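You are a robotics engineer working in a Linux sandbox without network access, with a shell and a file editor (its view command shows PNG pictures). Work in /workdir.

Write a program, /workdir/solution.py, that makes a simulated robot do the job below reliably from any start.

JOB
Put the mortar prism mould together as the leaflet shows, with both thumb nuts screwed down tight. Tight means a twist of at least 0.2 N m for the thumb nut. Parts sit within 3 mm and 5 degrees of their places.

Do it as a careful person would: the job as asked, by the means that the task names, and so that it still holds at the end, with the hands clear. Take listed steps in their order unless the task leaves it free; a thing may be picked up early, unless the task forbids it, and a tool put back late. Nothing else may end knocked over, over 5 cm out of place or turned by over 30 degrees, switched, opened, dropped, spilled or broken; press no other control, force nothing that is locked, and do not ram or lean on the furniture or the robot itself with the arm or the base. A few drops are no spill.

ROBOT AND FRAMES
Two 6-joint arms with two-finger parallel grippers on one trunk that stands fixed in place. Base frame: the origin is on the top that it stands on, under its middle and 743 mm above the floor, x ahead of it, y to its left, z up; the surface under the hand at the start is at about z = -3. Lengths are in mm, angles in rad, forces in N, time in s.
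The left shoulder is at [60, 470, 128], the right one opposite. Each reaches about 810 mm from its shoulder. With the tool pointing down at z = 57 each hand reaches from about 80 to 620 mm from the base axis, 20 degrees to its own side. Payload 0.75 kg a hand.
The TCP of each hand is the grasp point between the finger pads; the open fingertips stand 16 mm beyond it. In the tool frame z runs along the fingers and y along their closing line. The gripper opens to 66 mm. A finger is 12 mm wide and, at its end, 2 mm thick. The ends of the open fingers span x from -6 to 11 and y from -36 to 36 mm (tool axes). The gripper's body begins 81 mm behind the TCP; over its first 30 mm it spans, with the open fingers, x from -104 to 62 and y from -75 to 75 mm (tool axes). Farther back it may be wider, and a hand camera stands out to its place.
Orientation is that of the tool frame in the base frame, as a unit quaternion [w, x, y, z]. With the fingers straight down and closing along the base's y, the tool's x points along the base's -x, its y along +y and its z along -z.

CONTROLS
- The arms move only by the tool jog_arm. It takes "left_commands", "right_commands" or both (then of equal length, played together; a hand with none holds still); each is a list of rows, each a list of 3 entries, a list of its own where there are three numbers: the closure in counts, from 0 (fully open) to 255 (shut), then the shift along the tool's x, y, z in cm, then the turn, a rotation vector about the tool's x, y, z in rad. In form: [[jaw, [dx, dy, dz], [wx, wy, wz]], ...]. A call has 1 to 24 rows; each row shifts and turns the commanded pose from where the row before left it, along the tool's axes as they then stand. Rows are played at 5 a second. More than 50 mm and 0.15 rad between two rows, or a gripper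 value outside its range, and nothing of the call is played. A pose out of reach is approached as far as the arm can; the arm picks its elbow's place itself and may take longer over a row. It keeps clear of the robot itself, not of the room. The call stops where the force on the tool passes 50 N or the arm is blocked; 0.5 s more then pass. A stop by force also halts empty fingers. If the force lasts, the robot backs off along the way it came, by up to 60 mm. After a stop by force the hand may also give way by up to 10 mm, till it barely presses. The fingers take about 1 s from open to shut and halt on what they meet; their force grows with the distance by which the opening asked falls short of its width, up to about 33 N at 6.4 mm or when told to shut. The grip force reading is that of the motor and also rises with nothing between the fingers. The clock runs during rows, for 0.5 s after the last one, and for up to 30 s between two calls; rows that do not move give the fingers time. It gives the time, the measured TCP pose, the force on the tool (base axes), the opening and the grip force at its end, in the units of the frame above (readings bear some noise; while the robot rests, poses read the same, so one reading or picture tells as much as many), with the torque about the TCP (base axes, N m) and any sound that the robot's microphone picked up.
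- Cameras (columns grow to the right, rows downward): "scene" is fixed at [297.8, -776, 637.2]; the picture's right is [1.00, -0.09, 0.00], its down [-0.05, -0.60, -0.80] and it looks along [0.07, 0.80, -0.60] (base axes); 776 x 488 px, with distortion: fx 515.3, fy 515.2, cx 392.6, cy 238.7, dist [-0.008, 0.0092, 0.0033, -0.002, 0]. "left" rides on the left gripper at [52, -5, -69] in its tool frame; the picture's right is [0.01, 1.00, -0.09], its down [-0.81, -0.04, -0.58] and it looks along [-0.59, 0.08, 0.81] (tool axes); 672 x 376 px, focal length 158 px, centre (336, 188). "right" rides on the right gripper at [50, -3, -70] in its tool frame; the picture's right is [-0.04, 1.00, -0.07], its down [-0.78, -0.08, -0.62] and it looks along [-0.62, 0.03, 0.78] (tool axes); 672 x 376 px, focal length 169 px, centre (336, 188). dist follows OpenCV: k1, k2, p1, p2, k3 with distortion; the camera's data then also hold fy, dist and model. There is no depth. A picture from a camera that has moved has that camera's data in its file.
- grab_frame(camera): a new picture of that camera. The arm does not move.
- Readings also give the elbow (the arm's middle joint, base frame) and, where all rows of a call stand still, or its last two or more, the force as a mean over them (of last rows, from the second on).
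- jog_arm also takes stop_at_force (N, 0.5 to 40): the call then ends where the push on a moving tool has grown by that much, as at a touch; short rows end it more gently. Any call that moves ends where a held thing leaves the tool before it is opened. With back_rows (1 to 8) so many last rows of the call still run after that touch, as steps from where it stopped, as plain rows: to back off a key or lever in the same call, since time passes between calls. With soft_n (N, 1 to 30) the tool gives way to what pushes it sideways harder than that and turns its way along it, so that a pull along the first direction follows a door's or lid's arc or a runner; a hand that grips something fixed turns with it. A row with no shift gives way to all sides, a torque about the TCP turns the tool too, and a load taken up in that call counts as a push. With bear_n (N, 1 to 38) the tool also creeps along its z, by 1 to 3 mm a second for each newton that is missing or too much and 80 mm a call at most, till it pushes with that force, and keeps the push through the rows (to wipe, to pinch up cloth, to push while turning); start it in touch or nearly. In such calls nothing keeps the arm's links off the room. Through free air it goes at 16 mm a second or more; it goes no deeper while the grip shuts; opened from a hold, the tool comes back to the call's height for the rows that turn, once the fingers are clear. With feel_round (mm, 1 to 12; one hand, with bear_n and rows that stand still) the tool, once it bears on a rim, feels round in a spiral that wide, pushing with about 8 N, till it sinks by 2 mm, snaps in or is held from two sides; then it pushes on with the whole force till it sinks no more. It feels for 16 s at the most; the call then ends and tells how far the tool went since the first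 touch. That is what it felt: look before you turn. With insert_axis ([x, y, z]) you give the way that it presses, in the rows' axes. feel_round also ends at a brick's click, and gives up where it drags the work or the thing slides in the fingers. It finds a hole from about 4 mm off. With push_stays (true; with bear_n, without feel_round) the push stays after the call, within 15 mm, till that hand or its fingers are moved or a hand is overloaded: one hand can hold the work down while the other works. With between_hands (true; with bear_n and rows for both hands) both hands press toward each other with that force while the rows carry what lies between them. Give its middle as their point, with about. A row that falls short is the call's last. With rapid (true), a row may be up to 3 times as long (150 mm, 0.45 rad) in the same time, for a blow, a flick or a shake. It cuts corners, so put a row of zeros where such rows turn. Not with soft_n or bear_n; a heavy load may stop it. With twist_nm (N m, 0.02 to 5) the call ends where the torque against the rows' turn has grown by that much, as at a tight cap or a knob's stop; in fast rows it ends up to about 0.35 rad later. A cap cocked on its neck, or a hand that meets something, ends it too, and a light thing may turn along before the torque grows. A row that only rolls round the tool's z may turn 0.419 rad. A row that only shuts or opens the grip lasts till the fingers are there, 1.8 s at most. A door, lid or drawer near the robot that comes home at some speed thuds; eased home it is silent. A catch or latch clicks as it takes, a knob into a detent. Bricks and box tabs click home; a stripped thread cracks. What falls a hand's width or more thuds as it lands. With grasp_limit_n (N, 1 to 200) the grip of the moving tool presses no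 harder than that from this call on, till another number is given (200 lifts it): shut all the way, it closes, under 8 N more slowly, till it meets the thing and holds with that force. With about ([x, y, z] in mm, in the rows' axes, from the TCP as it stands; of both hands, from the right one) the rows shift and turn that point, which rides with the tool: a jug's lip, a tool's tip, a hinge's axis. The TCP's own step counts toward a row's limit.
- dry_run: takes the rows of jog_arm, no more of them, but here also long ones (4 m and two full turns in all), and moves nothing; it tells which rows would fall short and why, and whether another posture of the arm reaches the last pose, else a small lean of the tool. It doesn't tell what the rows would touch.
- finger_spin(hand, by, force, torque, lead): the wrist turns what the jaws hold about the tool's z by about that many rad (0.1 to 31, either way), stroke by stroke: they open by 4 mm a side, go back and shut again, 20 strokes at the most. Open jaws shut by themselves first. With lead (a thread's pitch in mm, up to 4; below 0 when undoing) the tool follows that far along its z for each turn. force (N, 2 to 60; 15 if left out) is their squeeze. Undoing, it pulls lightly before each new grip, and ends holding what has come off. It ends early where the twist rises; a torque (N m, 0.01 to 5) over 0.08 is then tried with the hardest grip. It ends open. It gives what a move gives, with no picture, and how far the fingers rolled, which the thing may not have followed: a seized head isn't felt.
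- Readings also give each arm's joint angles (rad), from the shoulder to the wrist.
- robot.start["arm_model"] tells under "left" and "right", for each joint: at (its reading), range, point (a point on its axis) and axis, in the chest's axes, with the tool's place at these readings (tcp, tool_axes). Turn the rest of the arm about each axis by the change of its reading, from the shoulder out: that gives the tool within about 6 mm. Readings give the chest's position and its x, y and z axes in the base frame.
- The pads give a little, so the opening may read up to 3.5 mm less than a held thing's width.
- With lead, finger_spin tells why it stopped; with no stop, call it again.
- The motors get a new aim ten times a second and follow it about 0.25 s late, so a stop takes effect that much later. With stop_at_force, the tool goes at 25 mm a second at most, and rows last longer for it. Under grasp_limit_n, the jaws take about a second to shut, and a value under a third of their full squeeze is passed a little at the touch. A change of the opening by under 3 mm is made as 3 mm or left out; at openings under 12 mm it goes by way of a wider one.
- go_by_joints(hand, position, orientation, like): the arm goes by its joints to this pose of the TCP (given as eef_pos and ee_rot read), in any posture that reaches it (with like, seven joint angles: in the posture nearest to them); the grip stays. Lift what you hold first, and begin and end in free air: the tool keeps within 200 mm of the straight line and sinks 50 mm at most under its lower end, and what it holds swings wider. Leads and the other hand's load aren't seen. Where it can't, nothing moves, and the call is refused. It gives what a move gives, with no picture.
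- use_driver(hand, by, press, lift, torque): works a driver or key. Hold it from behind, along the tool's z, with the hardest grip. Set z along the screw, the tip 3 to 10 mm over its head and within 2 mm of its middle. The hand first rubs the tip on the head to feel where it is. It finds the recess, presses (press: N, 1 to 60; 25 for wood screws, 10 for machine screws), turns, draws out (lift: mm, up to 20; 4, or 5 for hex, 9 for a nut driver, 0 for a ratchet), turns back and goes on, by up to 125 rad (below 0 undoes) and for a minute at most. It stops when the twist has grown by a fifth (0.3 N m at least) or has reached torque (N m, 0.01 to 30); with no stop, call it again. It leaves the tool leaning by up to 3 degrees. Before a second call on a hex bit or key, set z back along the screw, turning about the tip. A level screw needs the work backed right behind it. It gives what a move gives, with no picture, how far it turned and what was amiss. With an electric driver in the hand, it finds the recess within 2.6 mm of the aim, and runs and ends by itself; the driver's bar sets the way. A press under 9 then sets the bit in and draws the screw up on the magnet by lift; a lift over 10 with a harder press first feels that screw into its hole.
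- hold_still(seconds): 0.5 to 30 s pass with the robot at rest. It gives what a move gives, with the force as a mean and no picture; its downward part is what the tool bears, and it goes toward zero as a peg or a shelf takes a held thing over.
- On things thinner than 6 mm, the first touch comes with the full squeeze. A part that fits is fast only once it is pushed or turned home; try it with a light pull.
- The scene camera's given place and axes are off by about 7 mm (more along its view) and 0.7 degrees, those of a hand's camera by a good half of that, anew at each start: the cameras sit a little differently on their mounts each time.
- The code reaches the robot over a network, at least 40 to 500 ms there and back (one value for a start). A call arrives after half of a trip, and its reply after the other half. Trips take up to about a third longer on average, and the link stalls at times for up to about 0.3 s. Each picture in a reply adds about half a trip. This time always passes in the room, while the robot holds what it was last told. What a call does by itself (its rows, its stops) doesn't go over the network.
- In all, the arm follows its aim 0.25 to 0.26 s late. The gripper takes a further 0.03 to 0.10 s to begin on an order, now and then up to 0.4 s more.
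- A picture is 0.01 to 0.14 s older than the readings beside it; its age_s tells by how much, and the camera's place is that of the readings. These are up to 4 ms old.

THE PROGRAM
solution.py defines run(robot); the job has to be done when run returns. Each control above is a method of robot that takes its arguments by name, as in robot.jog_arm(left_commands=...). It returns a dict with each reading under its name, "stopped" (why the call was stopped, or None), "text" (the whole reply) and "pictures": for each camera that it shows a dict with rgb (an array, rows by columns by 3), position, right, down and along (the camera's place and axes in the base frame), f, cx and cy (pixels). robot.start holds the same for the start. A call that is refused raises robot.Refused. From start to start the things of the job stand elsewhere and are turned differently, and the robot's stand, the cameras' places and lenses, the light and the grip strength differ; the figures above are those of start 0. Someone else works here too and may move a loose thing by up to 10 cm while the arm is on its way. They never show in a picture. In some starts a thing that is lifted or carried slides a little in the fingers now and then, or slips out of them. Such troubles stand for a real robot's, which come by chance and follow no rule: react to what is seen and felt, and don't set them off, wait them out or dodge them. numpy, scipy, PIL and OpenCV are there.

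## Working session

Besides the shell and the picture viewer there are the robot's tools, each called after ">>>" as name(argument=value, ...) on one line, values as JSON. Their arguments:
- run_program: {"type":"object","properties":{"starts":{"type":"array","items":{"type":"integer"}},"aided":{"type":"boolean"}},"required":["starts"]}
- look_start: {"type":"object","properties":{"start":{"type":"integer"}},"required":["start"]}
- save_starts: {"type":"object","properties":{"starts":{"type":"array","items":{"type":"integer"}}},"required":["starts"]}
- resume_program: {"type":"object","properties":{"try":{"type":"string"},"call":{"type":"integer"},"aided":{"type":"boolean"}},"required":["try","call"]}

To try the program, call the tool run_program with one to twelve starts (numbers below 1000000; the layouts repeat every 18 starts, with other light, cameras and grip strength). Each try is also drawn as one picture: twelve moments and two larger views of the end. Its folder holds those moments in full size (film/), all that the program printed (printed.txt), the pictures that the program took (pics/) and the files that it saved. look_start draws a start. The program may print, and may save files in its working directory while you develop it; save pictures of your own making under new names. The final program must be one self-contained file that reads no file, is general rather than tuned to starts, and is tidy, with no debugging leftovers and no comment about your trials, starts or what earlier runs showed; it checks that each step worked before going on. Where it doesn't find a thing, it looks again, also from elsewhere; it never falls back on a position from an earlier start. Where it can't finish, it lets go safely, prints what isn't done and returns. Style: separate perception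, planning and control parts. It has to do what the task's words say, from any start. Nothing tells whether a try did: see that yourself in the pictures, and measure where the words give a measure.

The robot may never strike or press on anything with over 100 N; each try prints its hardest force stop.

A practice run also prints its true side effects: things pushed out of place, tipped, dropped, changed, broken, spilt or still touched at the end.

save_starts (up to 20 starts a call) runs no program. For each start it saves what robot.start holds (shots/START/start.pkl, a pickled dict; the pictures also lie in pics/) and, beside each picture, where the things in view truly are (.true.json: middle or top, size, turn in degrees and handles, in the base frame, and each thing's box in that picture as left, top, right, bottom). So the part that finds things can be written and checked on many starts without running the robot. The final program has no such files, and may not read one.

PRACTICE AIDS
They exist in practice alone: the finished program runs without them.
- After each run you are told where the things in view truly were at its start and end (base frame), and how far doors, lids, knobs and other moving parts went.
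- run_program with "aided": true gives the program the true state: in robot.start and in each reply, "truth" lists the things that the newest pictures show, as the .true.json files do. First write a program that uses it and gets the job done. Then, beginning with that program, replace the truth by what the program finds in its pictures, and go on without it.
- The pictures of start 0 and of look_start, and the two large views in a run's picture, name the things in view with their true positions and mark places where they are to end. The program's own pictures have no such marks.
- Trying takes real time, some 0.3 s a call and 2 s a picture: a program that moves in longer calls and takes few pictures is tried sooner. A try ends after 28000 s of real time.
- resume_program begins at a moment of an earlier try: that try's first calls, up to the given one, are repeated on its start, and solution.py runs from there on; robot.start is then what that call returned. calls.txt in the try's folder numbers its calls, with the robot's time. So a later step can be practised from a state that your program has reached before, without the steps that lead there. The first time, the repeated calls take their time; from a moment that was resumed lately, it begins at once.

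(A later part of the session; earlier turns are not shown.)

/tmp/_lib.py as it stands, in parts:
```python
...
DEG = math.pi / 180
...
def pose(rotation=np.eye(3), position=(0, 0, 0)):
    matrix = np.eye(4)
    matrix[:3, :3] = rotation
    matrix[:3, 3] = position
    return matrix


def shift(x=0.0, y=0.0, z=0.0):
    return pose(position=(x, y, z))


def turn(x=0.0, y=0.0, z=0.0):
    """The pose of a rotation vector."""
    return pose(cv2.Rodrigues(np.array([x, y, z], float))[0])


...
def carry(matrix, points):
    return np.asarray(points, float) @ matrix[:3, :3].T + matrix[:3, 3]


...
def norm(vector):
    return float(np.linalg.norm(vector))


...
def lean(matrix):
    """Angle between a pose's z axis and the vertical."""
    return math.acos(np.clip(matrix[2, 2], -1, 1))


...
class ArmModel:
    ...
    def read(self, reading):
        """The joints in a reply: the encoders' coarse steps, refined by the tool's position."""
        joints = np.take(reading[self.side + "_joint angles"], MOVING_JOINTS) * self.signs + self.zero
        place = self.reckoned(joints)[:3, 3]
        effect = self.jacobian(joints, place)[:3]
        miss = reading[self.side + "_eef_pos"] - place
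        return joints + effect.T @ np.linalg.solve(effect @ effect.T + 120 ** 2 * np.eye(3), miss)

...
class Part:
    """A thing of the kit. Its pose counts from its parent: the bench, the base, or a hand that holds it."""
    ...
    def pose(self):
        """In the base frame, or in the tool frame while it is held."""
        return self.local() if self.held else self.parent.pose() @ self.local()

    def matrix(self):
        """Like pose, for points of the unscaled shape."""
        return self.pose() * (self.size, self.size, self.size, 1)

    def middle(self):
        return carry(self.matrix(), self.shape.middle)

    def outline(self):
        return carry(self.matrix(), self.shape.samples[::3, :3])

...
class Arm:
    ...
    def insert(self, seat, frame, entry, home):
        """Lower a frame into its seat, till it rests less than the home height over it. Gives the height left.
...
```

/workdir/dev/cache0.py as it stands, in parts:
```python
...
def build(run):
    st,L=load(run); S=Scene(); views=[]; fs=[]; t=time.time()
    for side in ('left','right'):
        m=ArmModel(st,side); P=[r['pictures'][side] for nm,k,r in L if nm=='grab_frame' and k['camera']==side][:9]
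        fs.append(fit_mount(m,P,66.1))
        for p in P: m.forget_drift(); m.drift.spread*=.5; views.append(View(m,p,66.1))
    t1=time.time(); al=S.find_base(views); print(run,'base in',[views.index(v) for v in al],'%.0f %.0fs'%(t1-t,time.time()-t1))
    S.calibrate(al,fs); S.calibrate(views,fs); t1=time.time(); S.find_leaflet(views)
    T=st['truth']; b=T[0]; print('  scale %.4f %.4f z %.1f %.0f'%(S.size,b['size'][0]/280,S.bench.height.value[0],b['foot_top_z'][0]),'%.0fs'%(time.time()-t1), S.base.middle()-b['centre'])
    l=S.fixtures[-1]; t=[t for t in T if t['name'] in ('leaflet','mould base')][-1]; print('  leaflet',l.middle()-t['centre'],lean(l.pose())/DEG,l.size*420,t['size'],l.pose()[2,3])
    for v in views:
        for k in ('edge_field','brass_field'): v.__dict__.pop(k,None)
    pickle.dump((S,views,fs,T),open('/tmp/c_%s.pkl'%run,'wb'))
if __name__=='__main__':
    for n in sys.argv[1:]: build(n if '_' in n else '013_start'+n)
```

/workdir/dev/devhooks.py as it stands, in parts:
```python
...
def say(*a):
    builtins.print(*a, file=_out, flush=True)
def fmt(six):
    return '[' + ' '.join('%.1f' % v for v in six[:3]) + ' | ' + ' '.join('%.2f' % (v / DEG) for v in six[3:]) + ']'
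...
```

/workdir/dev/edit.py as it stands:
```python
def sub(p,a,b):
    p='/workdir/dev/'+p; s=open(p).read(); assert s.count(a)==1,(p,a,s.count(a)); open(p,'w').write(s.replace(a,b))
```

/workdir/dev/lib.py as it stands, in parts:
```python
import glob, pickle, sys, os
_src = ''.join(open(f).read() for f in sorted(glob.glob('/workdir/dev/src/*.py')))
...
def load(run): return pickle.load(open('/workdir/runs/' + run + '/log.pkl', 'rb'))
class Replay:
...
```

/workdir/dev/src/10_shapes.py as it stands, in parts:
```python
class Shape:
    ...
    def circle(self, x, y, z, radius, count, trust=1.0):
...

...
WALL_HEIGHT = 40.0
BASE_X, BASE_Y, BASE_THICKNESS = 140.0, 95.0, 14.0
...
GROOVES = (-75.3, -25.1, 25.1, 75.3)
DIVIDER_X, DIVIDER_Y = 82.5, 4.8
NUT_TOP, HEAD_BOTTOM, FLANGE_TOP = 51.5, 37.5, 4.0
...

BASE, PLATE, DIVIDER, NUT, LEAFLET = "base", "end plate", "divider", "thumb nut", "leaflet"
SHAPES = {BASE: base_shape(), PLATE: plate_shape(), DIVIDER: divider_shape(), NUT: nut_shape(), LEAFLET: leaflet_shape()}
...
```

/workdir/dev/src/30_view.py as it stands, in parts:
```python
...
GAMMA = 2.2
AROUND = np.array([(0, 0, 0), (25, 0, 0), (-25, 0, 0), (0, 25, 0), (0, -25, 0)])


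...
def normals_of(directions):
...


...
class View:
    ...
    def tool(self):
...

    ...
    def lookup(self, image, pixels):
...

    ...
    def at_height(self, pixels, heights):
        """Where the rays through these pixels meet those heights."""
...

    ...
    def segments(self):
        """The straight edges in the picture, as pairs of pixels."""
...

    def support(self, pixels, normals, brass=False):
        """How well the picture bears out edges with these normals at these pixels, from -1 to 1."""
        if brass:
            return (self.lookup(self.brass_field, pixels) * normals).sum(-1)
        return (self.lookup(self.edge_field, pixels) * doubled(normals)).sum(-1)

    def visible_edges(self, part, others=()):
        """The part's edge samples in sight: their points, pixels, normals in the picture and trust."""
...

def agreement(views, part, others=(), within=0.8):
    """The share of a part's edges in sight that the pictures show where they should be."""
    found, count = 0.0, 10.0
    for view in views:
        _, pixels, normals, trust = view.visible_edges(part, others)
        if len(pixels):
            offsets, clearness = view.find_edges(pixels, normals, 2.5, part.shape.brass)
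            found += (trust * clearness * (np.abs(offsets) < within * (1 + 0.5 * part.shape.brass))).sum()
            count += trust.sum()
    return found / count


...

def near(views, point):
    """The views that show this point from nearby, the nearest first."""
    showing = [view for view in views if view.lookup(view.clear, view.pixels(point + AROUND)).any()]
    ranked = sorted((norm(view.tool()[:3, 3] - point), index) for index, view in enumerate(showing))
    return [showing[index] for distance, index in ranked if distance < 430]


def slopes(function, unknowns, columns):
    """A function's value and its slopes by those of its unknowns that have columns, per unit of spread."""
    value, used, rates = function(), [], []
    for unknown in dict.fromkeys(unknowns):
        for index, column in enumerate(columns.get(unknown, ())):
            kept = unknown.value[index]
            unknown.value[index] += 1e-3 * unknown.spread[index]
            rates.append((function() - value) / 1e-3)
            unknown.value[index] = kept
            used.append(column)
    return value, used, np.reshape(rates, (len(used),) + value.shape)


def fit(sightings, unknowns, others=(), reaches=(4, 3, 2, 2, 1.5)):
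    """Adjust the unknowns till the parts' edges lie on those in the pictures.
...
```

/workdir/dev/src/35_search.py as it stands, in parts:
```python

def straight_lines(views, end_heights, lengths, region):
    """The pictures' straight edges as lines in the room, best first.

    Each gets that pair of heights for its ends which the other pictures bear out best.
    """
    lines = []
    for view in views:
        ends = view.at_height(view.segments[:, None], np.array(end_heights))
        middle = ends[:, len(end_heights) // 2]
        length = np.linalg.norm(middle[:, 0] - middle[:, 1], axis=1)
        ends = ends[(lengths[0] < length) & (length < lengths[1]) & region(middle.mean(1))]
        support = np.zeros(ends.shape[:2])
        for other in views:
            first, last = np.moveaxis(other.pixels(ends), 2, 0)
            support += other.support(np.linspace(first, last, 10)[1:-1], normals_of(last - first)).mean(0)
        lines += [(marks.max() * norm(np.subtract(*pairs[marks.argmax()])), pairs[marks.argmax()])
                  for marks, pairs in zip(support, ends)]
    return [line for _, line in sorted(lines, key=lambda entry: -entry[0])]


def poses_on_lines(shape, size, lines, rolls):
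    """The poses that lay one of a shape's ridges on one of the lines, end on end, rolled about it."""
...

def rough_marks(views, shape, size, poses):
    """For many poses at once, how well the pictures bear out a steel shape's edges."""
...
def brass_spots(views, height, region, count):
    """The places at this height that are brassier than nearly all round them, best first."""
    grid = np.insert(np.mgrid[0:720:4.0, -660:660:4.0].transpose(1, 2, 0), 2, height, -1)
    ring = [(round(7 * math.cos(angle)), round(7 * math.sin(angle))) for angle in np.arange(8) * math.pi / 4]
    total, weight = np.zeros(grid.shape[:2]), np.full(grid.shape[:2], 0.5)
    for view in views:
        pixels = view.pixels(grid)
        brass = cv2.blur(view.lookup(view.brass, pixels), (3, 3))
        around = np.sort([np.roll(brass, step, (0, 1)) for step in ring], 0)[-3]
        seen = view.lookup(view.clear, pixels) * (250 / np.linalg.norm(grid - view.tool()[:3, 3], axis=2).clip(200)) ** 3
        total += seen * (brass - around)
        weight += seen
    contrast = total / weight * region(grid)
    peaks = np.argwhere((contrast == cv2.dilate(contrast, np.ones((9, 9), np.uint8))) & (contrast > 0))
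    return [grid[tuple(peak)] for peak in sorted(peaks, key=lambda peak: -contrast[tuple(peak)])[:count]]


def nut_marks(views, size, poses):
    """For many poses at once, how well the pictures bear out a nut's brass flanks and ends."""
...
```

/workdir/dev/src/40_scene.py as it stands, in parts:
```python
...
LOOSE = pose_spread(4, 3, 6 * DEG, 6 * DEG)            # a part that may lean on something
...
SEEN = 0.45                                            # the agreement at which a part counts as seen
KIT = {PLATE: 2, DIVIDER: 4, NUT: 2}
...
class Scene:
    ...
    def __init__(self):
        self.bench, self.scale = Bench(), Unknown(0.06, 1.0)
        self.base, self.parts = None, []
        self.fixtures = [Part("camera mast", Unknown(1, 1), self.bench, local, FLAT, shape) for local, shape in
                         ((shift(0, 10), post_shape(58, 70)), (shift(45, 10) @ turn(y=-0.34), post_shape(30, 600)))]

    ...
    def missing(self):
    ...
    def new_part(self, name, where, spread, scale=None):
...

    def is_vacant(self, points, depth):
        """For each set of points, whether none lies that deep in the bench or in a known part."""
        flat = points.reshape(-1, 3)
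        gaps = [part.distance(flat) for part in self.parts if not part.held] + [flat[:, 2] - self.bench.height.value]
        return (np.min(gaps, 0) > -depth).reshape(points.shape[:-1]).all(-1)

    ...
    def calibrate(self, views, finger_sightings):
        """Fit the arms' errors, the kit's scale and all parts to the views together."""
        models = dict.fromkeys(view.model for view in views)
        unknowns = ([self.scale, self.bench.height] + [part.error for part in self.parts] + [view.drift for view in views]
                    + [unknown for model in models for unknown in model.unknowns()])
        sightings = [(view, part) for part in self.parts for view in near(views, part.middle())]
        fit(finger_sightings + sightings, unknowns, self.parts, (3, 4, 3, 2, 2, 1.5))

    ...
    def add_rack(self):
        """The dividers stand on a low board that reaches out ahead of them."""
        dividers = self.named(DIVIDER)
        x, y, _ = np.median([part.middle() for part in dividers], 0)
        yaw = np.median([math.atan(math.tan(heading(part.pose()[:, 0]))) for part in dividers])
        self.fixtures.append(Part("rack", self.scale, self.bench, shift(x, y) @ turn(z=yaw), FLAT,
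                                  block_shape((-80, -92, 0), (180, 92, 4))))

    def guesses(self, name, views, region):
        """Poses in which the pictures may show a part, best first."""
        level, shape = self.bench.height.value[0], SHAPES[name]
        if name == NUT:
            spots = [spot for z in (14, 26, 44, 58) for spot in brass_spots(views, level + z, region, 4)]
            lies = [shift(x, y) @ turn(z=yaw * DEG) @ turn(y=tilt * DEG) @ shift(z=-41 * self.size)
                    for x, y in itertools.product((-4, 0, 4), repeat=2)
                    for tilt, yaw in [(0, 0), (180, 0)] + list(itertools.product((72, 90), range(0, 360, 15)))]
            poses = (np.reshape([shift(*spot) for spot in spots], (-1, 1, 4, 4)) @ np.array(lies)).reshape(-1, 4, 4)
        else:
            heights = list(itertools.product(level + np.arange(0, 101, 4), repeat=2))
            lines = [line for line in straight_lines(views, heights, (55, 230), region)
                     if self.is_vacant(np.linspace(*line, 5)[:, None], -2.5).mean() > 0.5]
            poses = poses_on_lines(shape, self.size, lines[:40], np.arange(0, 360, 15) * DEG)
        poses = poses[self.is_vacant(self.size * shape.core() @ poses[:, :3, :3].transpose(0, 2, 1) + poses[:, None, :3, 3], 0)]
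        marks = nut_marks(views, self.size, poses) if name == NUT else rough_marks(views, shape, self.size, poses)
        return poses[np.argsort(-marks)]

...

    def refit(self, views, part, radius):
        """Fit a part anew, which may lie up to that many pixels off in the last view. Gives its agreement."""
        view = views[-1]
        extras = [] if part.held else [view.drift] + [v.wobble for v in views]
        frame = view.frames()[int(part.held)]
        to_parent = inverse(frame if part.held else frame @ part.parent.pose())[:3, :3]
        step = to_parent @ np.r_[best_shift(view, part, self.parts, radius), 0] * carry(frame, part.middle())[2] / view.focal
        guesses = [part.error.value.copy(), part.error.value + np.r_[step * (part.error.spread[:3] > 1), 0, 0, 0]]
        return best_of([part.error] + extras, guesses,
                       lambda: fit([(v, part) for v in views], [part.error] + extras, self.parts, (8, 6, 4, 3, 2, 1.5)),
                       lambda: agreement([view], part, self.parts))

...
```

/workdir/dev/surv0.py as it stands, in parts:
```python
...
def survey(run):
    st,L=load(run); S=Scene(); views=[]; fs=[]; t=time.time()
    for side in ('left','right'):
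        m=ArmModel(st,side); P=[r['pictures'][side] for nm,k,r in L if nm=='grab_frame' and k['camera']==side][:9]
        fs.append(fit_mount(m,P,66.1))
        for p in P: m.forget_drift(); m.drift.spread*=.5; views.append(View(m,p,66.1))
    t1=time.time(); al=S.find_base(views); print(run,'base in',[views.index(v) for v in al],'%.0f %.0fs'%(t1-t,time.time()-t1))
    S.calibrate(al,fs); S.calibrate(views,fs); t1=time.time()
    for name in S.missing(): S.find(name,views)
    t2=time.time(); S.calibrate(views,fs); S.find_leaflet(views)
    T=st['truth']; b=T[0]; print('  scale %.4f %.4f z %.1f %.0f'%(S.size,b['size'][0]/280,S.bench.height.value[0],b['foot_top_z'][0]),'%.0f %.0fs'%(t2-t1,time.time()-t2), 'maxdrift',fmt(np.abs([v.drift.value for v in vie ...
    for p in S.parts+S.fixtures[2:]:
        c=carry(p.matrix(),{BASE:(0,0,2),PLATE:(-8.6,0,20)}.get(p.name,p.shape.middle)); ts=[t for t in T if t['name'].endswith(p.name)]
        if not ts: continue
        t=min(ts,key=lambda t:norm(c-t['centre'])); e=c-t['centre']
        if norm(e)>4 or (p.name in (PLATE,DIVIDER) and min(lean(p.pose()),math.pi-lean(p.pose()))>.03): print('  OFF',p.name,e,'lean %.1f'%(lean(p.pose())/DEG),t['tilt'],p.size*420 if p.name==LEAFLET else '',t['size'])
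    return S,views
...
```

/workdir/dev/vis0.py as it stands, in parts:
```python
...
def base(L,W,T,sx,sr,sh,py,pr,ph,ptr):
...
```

View /tmp/a.png

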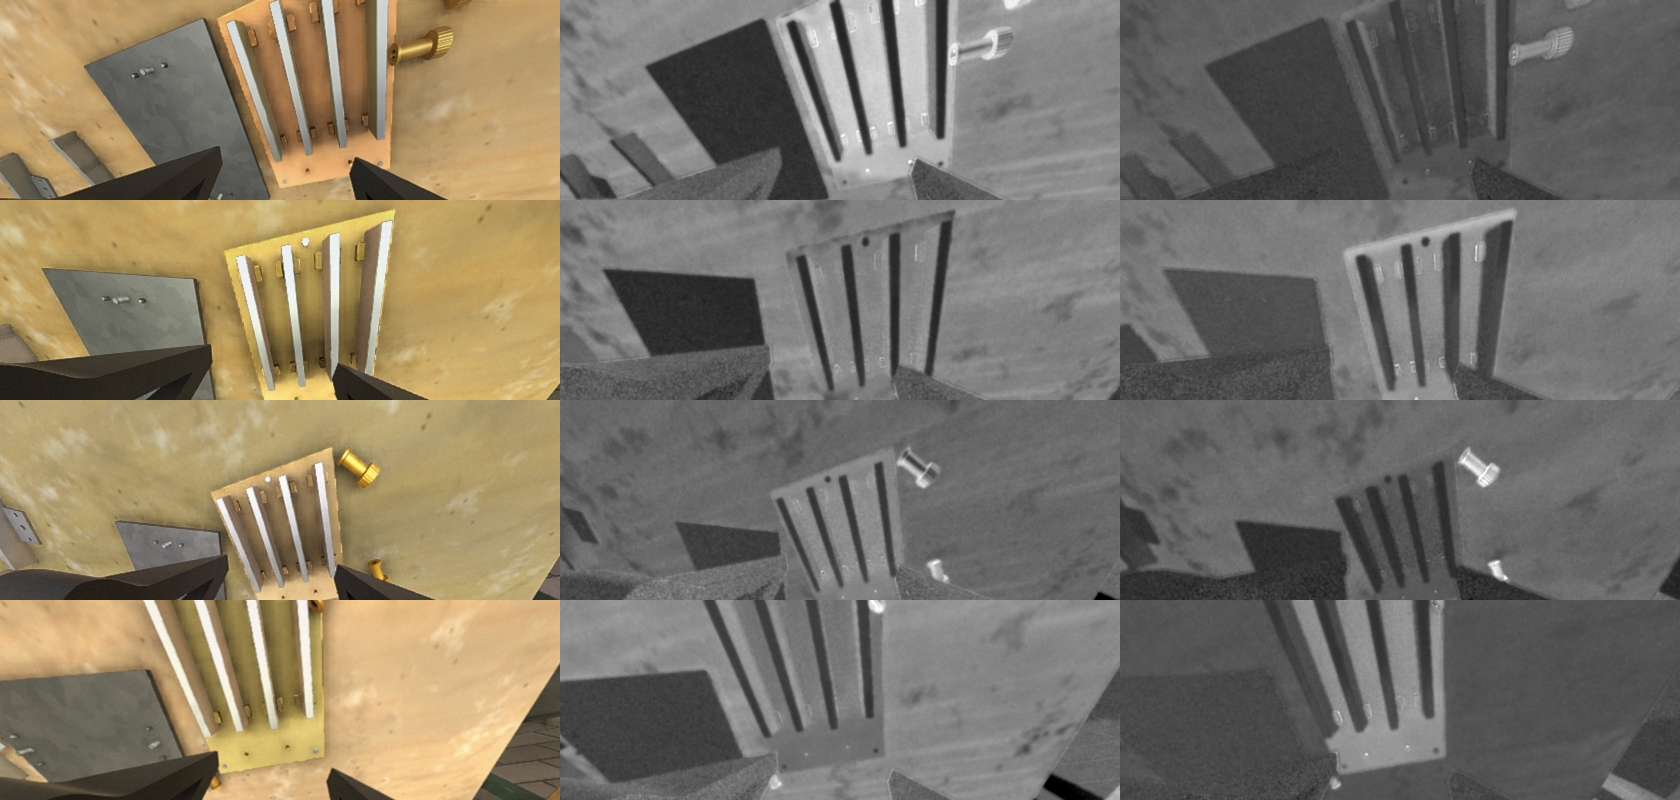

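```bash
cd /workdir/dev; python3 - <<'E'
from edit import sub
s=open('src/40_scene.py').read()
a=s.index('    def guesses(self'); b=s.index('    def refit(self')
s=s[:a]+'''    def learn_colours(self, views):
        """Each camera has its own cast: find the warmth that parts steel from the bench."""
        grid = np.insert(np.mgrid[80:600:12, -500:500:12].reshape(2, -1).T, 2, 0, 1)
        on_base = self.base.distance(grid) < 0
        for model in {view.model for view in views}:
            warmth = np.array([view.lookup(np.where(view.clear, view.warmth, np.nan), view.pixels(grid))
                               for view in views if view.model is model])
            self.grey[model] = 0.3 * np.nanmedian(warmth[:, on_base]) + 0.7 * np.nanmedian(warmth[:, ~on_base])

    def greyness(self, views, points):
        """For each set of points, the share of their sightings that have the colour of steel."""
        grey, seen = 0, 1e-9
        for view in views:
            pixels = view.pixels(points)
            clear = view.lookup(view.clear, pixels)
            grey += (clear & (view.lookup(view.warmth, pixels) < self.grey[view.model])).sum(-1)
            seen += clear.sum(-1)
        return grey / seen

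    def guesses(self, name, views, region, tumbled):
        """Poses in which the pictures may show a part, best first."""
        level, shape = self.bench.height.value[0], SHAPES[name]
        if name == NUT:
            spots = [spot for z in (14, 26, 44, 58) for spot in brass_spots(views, level + z, region, 6)]
            lies = [shift(x, y) @ turn(z=yaw * DEG) @ turn(y=tilt * DEG) @ shift(z=-z * self.size)
                    for x, y, z in ((0, 0, 41), (3, 3, 41), (3, -3, 41), (-3, 3, 41), (-3, -3, 41), (0, 0, 33))
                    for tilt, yaw in [(0, 0), (180, 0)] + list(itertools.product((72, 90), range(0, 360, 15)))]
            poses = (np.reshape([shift(*spot) for spot in spots], (-1, 1, 4, 4)) @ np.array(lies)).reshape(-1, 4, 4)
        elif tumbled:
            heights = list(itertools.product(level + np.arange(0, 101, 4), repeat=2))
            lines = straight_lines(views, heights, (55, 230), region, self.parts)
            poses = poses_on_lines(shape, self.size, lines[:40], np.arange(0, 360, 15) * DEG)
        else:
            heights = [(level + (WALL_HEIGHT + z) * self.size,) * 2 for z in (0, RACK_TOP, BASE_THICKNESS)]
            poses = poses_on_lines(shape, self.size, straight_lines(views, heights, (55, 200), region, self.parts)[:250], [0])
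            poses = poses[poses[:, 2, 3] < level + 20]
        cores = self.size * shape.core() @ poses[:, :3, :3].transpose(0, 2, 1) + poses[:, None, :3, 3]
        poses = poses[self.is_vacant(cores) & (name == NUT or self.greyness(views, cores) > 0.55)]
        marks = nut_marks(views, self.size, poses) if name == NUT else rough_marks(views, shape, self.size, poses)
        return poses[np.argsort(-marks)]

    def candidates(self, name, views, region, tumbled):
        """Parts fitted to the pictures from the best guesses that differ."""
        tried = []
        for where in self.guesses(name, views, region, tumbled)[:1500]:
            part = self.new_part(name, where, LOOSE)
            if len(tried) < 8 + 4 * KIT[name] and all(other.distance(part.outline()).max() > 5 for other in tried):
                tried.append(self.new_part(name, where, LOOSE))
                fit([(view, part) for view in near(views, part)], [part.error], self.parts, (5, 4, 3, 2, 1.5))
                yield part

    def evidence(self, views, part):
        """How much the pictures speak for a new part; it is there if that is above zero."""
        close, core = near(views, part), carry(part.matrix(), part.shape.core())
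        if not self.is_vacant(core) or (part.name != NUT and self.greyness(close, core) < 0.7):
            return 0.0
        return (agreement(close, part, self.parts, doubt=25) - SEEN) * part.shape.samples[:, 6].sum()

    def search(self, views, region=on_bench):
        """Look for the missing parts: as they stand by themselves first, then however they may lie."""
        def free(points):
            gaps = [fixture.distance(points.reshape(-1, 3)) for fixture in self.fixtures if fixture.name != RACK]
            return region(points) & (np.min(gaps, 0) > 8).reshape(points.shape[:-1])

        for names, tumbled in (((PLATE, DIVIDER), False), ((PLATE, DIVIDER), True), ((NUT,), True)):
            found = [part for name in names if name in self.missing() for part in self.candidates(name, views, free, tumbled)]
            say('   search', tumbled, ' '.join('%s%.2f@%d,%d' % (p.name[0], self.evidence(views, p) / p.shape.samples[:, 6].sum() + SEEN, *p.middle()[:2]) for p in found if self.evidence(views, p)))  # DEV
            for part in sorted(found, key=lambda part: -self.evidence(views, part)):
                if part.name in self.missing() and self.evidence(views, part) > 0:
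                    self.parts.append(part)

'''+s[b:]
open('src/40_scene.py','w').write(s)
sub('src/40_scene.py','''    def is_vacant(self, points, depth):
        """For each set of points, whether none lies that deep in the bench or in a known part."""''','''    def is_vacant(self, points):
        """For each set of points, whether none lies in the bench or in a known part."""''')
sub('src/40_scene.py','> -depth).reshape','> 0).reshape')
sub('src/40_scene.py','self.base, self.parts = None, []','self.base, self.parts, self.grey = None, [], {}')
sub('src/40_scene.py','near(views, part.middle())]','near(views, part, 12)]')
sub('src/40_scene.py','Part("rack",','Part(RACK,')
sub('src/10_shapes.py','BASE, PLATE, DIVIDER, NUT, LEAFLET = "base", "end plate", "divider", "thumb nut", "leaflet"','BASE, PLATE, DIVIDER, NUT, LEAFLET, RACK = "base", "end plate", "divider", "thumb nut", "leaflet", "rack"')
sub('src/10_shapes.py','DIVIDER_X, DIVIDER_Y = 82.5, 4.8','DIVIDER_X, DIVIDER_Y, RACK_TOP = 82.5, 4.8, 9.0')
sub('src/30_view.py','''def agreement(views, part, others=(), within=0.8):
    """The share of a part's edges in sight that the pictures show where they should be."""
    found, count = 0.0, 10.0''','''def agreement(views, part, others=(), within=0.8, doubt=10.0):
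    """The share of a part's edges in sight that the pictures show where they should be; less if they are few."""
    found, count = 0.0, doubt''')
s=open('src/30_view.py').read()
a=s.index('def near('); b=s.index('def slopes(')
s=s[:a]+'''def near(views, part, count=5):
    """The views that show much of a part from nearby, the best first."""
    distances = {view: norm(view.tool()[:3, 3] - part.middle()) for view in views}
    worths = {view: view.lookup(view.clear, view.pixels(part.outline())).mean() / (distance + 90) ** 2
              for view, distance in distances.items() if distance < 430}
    return sorted(filter(worths.get, worths), key=worths.get, reverse=True)[:count]


'''+s[b:]
s=s.replace('AROUND = np.array([(0, 0, 0), (25, 0, 0), (-25, 0, 0), (0, 25, 0), (0, -25, 0)])\n','')
s=s.replace('''    def support(self, pixels''','''    def strange_segments(self, parts):
        """The straight edges that none of these parts accounts for."""
        known = np.zeros(self.clear.shape, np.uint8)
        for part in parts:
            if not part.held:
                _, pixels, normals, _ = self.visible_edges(part, parts)
                dashes = pixels[:, None] + normals_of(normals)[:, None] * [[-4], [4]]
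                cv2.polylines(known, list(dashes.round().astype(np.int32)), False, 1, 3)
        return self.segments[self.lookup(known, np.linspace(self.segments[:, 0], self.segments[:, 1], 12)).mean(0) < 0.6]

    def support(self, pixels''')
open('src/30_view.py','w').write(s)
sub('src/35_search.py','''def straight_lines(views, end_heights, lengths, region):
    """The pictures' straight edges as lines in the room, best first.''','''def straight_lines(views, end_heights, lengths, region, known=()):
    """The pictures' straight edges, but for those of known parts, as lines in the room, best first.''')
sub('src/35_search.py','view.at_height(view.segments[:, None]','view.at_height(view.strange_segments(known)[:, None]')
sub('src/35_search.py','''        brass = cv2.blur(view.lookup(view.brass, pixels), (3, 3))
''','''        brass = cv2.blur(view.lookup(view.brass, pixels).clip(np.median(view.brass[view.clear])), (3, 3))
''')
E
cat > surv1.py <<'E'
from lib import *
import time
def report(S,T):
    for p in S.parts:
        c=carry(p.matrix(),{BASE:(0,0,2),PLATE:(-8.6,0,20)}.get(p.name,p.shape.middle)); ts=[t for t in T if t['name'].endswith(p.name)]
        if not ts: continue
        t=min(ts,key=lambda t:norm(c-t['centre'])); e=c-t['centre']; e[2]-=S.bench.height.value[0]-T[0]['foot_top_z'][0]
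        if norm(e)>8 or (p.name in (PLATE,DIVIDER) and min(lean(p.pose()),math.pi-lean(p.pose()))>.05): print('  OFF',p.name,e,'lean %.1f'%(lean(p.pose())/DEG),t['tilt'])
    if S.missing(): print('  MISSING',S.missing(),[(t['centre'],t['tilt']) for t in T if t['name'].endswith(tuple(S.missing()))])
if __name__=='__main__':
  for n in sys.argv[1:]:
    S,V,fs,T=pickle.load(open('/tmp/c_013_start%s.pkl'%n,'rb')); S.grey={}; print(n); t=time.time()
    S.learn_colours(V); S.search(V); t1=time.time(); S.calibrate(V,fs)
    if S.missing(): S.search(V)
    b=T[0]; print('  scale %.4f %.4f z %.1f %.0f'%(S.size,b['size'][0]/280,S.bench.height.value[0],b['foot_top_z'][0]),'%.0f %.0fs'%(t1-t,time.time()-t1), 'maxdrift',fmt(np.abs([v.drift.value for v in V]).max(0)), np.array([agreement(near(V,p),p,S.parts) for p in S.parts]).round(2).tolist())
    report(S,T)
E
(python3 surv1.py 18 19 20 > /tmp/o1 &  python3 surv1.py 21 22 23 > /tmp/o2; wait); cat /tmp/o1 /tmp/o2
```

```text
18
   search False e0.49@371,-167 e0.49@371,-166 e0.50@371,-167 e0.58@377,-364 e0.55@379,-365 e0.29@371,-157 e0.56@375,-363 e0.39@373,-169 e0.56@375,-364 e0.35@359,-167 e0.47@377,-363 e0.41@379,-367 e0.59@371,-168 e0.31@376,-157 e0.51@371,-166 d0.40@371,-161 d0.39@368,-161 d0.38@377,-160 d0.40@374,-162 d0.41@372,-161 d0.48@370,-161 d0.45@376,-368 d0.32@358,-161 d0.38@374,-372 d0.42@380,-371 d0.44@376,-368 d0.38@371,-154 d0.43@373,-367 d0.34@372,-372 d0.34@368,-165 d0.51@369,-162 d0.46@378,-365 d0.41@380,-161
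   search True d0.81@584,36 d0.84@584,36 d0.76@591,21 d0.81@584,36 d0.84@584,36 d0.84@585,36 d0.79@586,25 d0.74@588,25 d0.78@595,-9 d0.73@589,23 d0.77@594,-8 d0.81@585,36 d0.80@586,36 d0.77@595,-6 d0.81@583,36 d0.77@596,-24 d0.77@589,23 d0.77@583,36 d0.76@603,-120 d0.84@597,-45
   search True t0.31@241,157 t0.30@243,156 t0.26@242,153 t0.22@234,156 t0.17@236,153 t0.28@241,154 t0.23@236,156 t0.19@215,145 t0.29@232,151 t0.26@238,156 t0.19@216,147 t0.18@235,152 t0.30@259,152 t0.28@244,157 t0.28@242,158
   search False d0.50@600,-269 d0.45@617,-212
   search True 
   search True t0.25@241,158 t0.27@335,212 t0.28@342,213 t0.23@259,156 t0.27@240,153 t0.23@261,160 t0.28@242,156 t0.25@333,214 t0.25@339,216 t0.28@228,155 t0.30@256,157 t0.28@336,214 t0.27@240,152 t0.19@331,206 t0.26@360,215
  scale 0.9500 0.9536 z -6.8 -3 11 10s maxdrift [1.0 0.8 1.4 | 0.19 0.15 0.32] [0.87, 0.9, 0.89, 0.78, 0.53]
  OFF divider [ 289.82 -231.53  -10.15] lean 132.0 0
  OFF divider [ 295.62 -453.99   -4.32] lean 2.8 0
  MISSING ['divider', 'divider', 'thumb nut', 'thumb nut'] [([294.0, 315.0, 25.0], 0), ([298.0, 271.0, 25.0], 0), ([301.0, 228.0, 25.0], 0), ([305.0, 184.0, 25.0], 0), ([250.0, 405.0, 10.0], 86), ([290.0, 358.0, 14.0], 98)]
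19
   search False e0.38@552,-308 e0.39@622,-119 e0.73@252,-500 e0.30@570,-187 e0.31@570,-191 e0.38@622,-116 d0.44@278,-366 d0.47@321,631 d0.50@303,632
   search True e0.49@576,-146 e0.70@580,-195 e0.67@582,-183 e0.67@582,-182 e0.54@575,-172 e0.70@582,-171 e0.47@577,-142 e0.59@574,-186 e0.71@580,-207 e0.64@574,-210 e0.66@579,-144 e0.54@570,-138 e0.59@573,-186 d0.75@581,-144 d0.73@580,-152 d0.71@576,-168 d0.78@576,-185 d0.82@580,-148 d0.78@577,-188 d0.72@576,-201 d0.72@574,-204 d0.68@586,-95 d0.79@581,-147 d0.81@582,-144 d0.67@586,-81 d0.67@588,-80 d0.76@579,-167
   search True t0.73@539,70 t0.74@540,70 t0.38@539,70 t0.73@539,70 t0.73@540,70 t0.74@539,70 t0.36@539,70 t0.74@539,70 t0.74@539,70 t0.74@540,70 t0.73@539,70 t0.39@538,69 t0.37@538,71 t0.36@553,65 t0.73@539,70 t0.73@540,70
   search False d0.35@630,-98 d0.20@445,603
   search True d0.70@571,-142
   search True t0.18@306,83 t0.18@309,83 t0.16@315,78 t0.28@220,86 t0.23@307,80 t0.19@309,83 t0.21@317,81 t0.25@222,85 t0.22@311,82 t0.17@316,82 t0.24@216,85 t0.31@210,87 t0.23@318,129 t0.25@306,130 t0.18@307,77 t0.34@206,133
  scale 1.0411 1.0393 z -7.6 -9 18 10s maxdrift [0.9 1.5 1.4 | 0.17 0.17 0.25] [0.79, 0.86, 0.59, 0.63, 0.9, 0.74]
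  OFF divider [ 37.48 428.85  -2.59] lean 25.8 0
  OFF end plate [309.94 152.8  -17.24] lean 137.2 0
  OFF divider [ 314.93 -203.27   -4.45] lean 149.7 0
  MISSING ['divider', 'divider', 'thumb nut'] [([264.0, 204.0, 22.0], 0), ([273.0, 157.0, 22.0], 0), ([259.0, 109.0, 22.0], 0), ([257.0, 61.0, 22.0], 0), ([533.0, 73.0, 5.0], 86), ([279.0, 19.0, 11.0], 72)]
20
   search False e0.79@334,-192 e0.79@334,-192 e0.79@334,-192 e0.47@322,-187 e0.38@338,-182 e0.35@342,-184 e0.79@334,-192 e0.45@333,-190 e0.79@334,-192 e0.45@313,-184 e0.38@338,-184 d0.57@340,-188 d0.57@333,-186 d0.58@333,-186 d0.49@314,-180 d0.58@333,-186 d0.57@333,-186 d0.57@333,-186 d0.42@350,-192
   search True e0.60@557,204 e0.60@557,203 e0.71@566,-56 e0.74@565,-49 e0.74@565,-58 e0.71@565,-54 e0.56@556,201 e0.66@565,-42 e0.63@556,201 e0.67@573,-57 e0.70@566,-54 e0.73@566,-41 e0.73@573,-56 e0.73@566,-45 d0.81@562,205 d0.79@561,207 d0.81@561,206 d0.80@561,180 d0.80@562,181 d0.71@561,144 d0.79@562,157 d0.80@562,181 d0.82@561,173 d0.81@562,173 d0.80@562,205 d0.74@565,-62 d0.78@569,-59 d0.70@559,195 d0.73@562,140 d0.73@570,-59 d0.81@562,173 d0.80@563,145 d0.72@567,-60 d0.78@570,-59 d0.80@563,145 d0.82@561,205 d0.80@563,144 d0.71@567,-59
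   search True t0.72@476,45 t0.71@476,45 t0.76@484,187 t0.72@476,45 t0.71@476,45 t0.72@476,45 t0.63@476,44 t0.76@484,187 t0.43@462,47 t0.72@476,45 t0.74@483,187 t0.48@478,46 t0.70@485,186 t0.72@476,45 t0.48@476,44 t0.49@477,44
   search False d0.64@274,-383 d0.63@275,-390 d0.35@550,-65 d0.63@274,-383 d0.60@274,-385 d0.64@274,-383
   search True d0.53@555,166 d0.47@553,146
   search True 
  scale 0.9847 0.9893 z -9.1 -6 17 8s maxdrift [1.0 0.7 0.9 | 0.16 0.16 0.14] [0.82, 0.89, 0.76, 0.9, 0.79, 0.76, 0.66, 0.56]
  OFF end plate [222.25 151.47   6.8 ] lean 144.2 0
  OFF divider [275.31   1.05  -9.39] lean 149.8 0
  OFF divider [  -9.98 -586.91   -6.35] lean 6.7 0
  OFF divider [271.79 -36.06   2.75] lean 147.0 0
  MISSING ['divider'] [([279.0, 339.0, 23.0], 0), ([281.0, 293.0, 23.0], 0), ([283.0, 248.0, 23.0], 0), ([284.0, 203.0, 23.0], 0)]
21
   search False e0.70@356,-224 e0.47@312,259 d0.62@319,206 d0.55@307,205 d0.73@317,254 d0.54@311,206 d0.54@329,207 d0.50@297,205 d0.62@319,206 d0.72@317,254 d0.75@313,303 d0.73@317,254 d0.51@355,208 d0.76@313,303 d0.50@276,204 d0.57@353,-217 d0.62@319,206 d0.60@324,304
   search True e0.55@596,215 e0.32@594,212 e0.47@595,218 e0.52@580,215 e0.57@587,218 e0.60@596,218 e0.42@597,202 e0.51@590,217 e0.49@596,212 e0.47@594,217 d0.60@594,211
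   search True t0.69@502,278 t0.64@501,279 t0.68@501,279 t0.43@508,283 t0.67@501,279 t0.60@502,280 t0.37@511,285 t0.41@502,278 t0.69@501,278 t0.32@492,280 t0.37@490,284 t0.69@501,278 t0.59@502,279 t0.72@502,278 t0.37@512,283 t0.35@496,282
   search False d0.82@310,351 d0.74@303,352 d0.81@310,351 d0.57@368,-420 d0.66@311,341 d0.55@317,356 d0.55@363,-425 d0.66@311,341 d0.81@310,351 d0.50@377,-412
   search True 
   search True t0.73@536,387 t0.75@536,387 t0.39@532,373 t0.14@394,239 t0.18@387,240 t0.35@248,185 t0.61@538,387 t0.21@227,196 t0.74@536,387 t0.61@538,387 t0.39@533,377 t0.37@536,383 t0.26@245,191 t0.24@245,191
  scale 1.0491 1.0500 z -4.8 0 16 6s maxdrift [1.0 0.8 0.8 | 0.12 0.12 0.11] [0.82, 0.83, 0.92, 0.93, 0.86, 0.63, 0.84, 0.85, 0.8]
  OFF end plate [232.69 455.95  10.  ] lean 136.2 0
22
   search False e0.67@403,-187 e0.67@403,-187 e0.40@298,394 d0.80@294,400 d0.54@401,-182 d0.80@294,400 d0.57@408,-184 d0.80@294,400 d0.51@415,-188
   search True e0.62@582,304 e0.60@582,303 e0.62@582,304 e0.57@585,283 d0.71@589,279 d0.74@596,240 d0.71@589,281 d0.77@596,238 d0.77@595,241 d0.77@596,241 d0.80@602,199 d0.71@592,240 d0.80@602,198 d0.74@585,302 d0.64@586,280 d0.79@585,309 d0.65@584,243 d0.76@589,281 d0.67@588,281 d0.81@602,198 d0.75@586,303 d0.75@600,199 d0.79@585,309 d0.79@585,309
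   search True t0.77@467,162 t0.44@468,163 t0.79@469,162 t0.79@468,162 t0.77@469,162 t0.44@470,163 t0.47@470,162 t0.78@468,162 t0.76@469,162 t0.39@471,158 t0.81@468,162 t0.82@468,162 t0.76@469,162 t0.46@472,151 t0.44@473,153
   search False 
   search True d0.69@306,274 d0.61@305,283 d0.59@305,284 d0.57@306,280
   search True t0.78@509,360 t0.79@508,360 t0.79@509,360 t0.78@508,360 t0.68@509,361 t0.78@509,360 t0.78@508,360 t0.79@509,360 t0.79@509,360 t0.78@509,360 t0.33@462,154 t0.55@508,362
  scale 0.9273 0.9286 z -11.9 -8 16 16s maxdrift [1.0 0.8 0.7 | 0.16 0.13 0.20] [0.83, 0.83, 0.89, 0.88, 0.75, 0.87, 0.71, 0.85]
  OFF divider [-7.87  4.46  1.02] lean 1.4 0
  OFF divider [285.18 -70.21  -7.25] lean 139.3 0
  OFF divider [274.72 -25.    -3.45] lean 154.3 0
  OFF thumb nut [-6.9   4.11  3.04] lean 85.3 86
  OFF divider [-6.52  6.53  1.53] lean 10.5 0
  OFF thumb nut [-7.09  4.83  1.64] lean 87.4 86
  MISSING ['end plate'] [([378.0, -326.0, 10.0], 0), ([402.0, -203.0, 10.0], 0)]
23
   search False e0.70@377,-231 e0.70@377,-231 e0.83@136,-259 d0.51@373,-225 d0.52@371,-233 d0.49@371,-226 d0.33@489,-188 d0.30@491,-174 d0.36@481,-247 d0.32@486,-188 d0.32@386,-189 d0.28@488,-170 d0.35@509,-112
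   search True d0.69@505,-152 d0.70@513,-84 d0.71@526,8
   search True t0.71@417,28 t0.74@418,26 t0.72@418,26 t0.73@418,26 t0.70@417,28 t0.74@418,27 t0.43@417,27 t0.74@418,26 t0.37@420,34 t0.35@417,36 t0.82@536,417 t0.45@418,26 t0.40@417,28 t0.74@418,26 t0.44@417,26 t0.81@536,417
   search False d0.34@486,-205 d0.35@486,-209 d0.32@488,-190 d0.31@488,-191 d0.41@479,-259 d0.29@490,-175 d0.30@488,-185 d0.29@489,-175 d0.32@510,-119
   search True d0.72@499,-218 d0.72@497,-213 d0.72@498,-219 d0.50@498,-153 d0.73@498,-223 d0.68@509,-161 d0.71@497,-219 d0.42@497,-161 d0.71@496,-224 d0.26@488,-152 d0.27@496,-106
   search True 
  scale 1.0431 1.0500 z -7.2 -6 11 8s maxdrift [1.2 1.2 1.3 | 0.14 0.19 0.12] [0.83, 0.87, 0.77, 0.89, 0.89, 0.89, 0.73, 0.53]
  OFF divider [ 212.24 -215.78  -12.28] lean 147.9 0
  OFF divider [ 183.64 -446.36  -14.42] lean 139.7 0
  OFF divider [ 183.73 -376.75   -3.38] lean 152.1 0
  MISSING ['divider'] [([327.0, 367.0, 25.0], 0), ([323.0, 319.0, 25.0], 0), ([319.0, 271.0, 25.0], 0), ([315.0, 223.0, 25.0], 0)]
```

```bash
cd /workdir/dev; cat > top0.py <<'E'
from lib import *
ims=[]
for n in sys.argv[1:]:
    S,V,fs,T=pickle.load(open('/tmp/c_013_start%s.pkl'%n,'rb'))
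    grid=np.insert(np.mgrid[800:-150:-2.0,750:-750:-2.0].transpose(1,2,0),2,S.bench.height.value[0],-1)
    tot=0;w=1e-9
    for v in V:
        px=v.pixels(grid); ww=(v.lookup(v.clear,px)*(250/np.linalg.norm(grid-v.tool()[:3,3],axis=2))**10)[...,None]; tot=tot+ww*v.lookup(v.rgb,px); w=w+ww
    im=np.ascontiguousarray((tot/w)[...,::-1]).astype(np.uint8)
    for x in range(-100,800,100):
        for y in range(-700,701,100): cv2.circle(im,((750-y)//2,(800-x)//2),2 if x or y else 5,(0,0,255),-1)
    ims.append(im)
cv2.imwrite('/tmp/a.png',np.vstack([np.hstack(ims[:2]),np.hstack(ims[2:])]))
E
python3 top0.py 19 23 26 28
```

```text
(no output)
```

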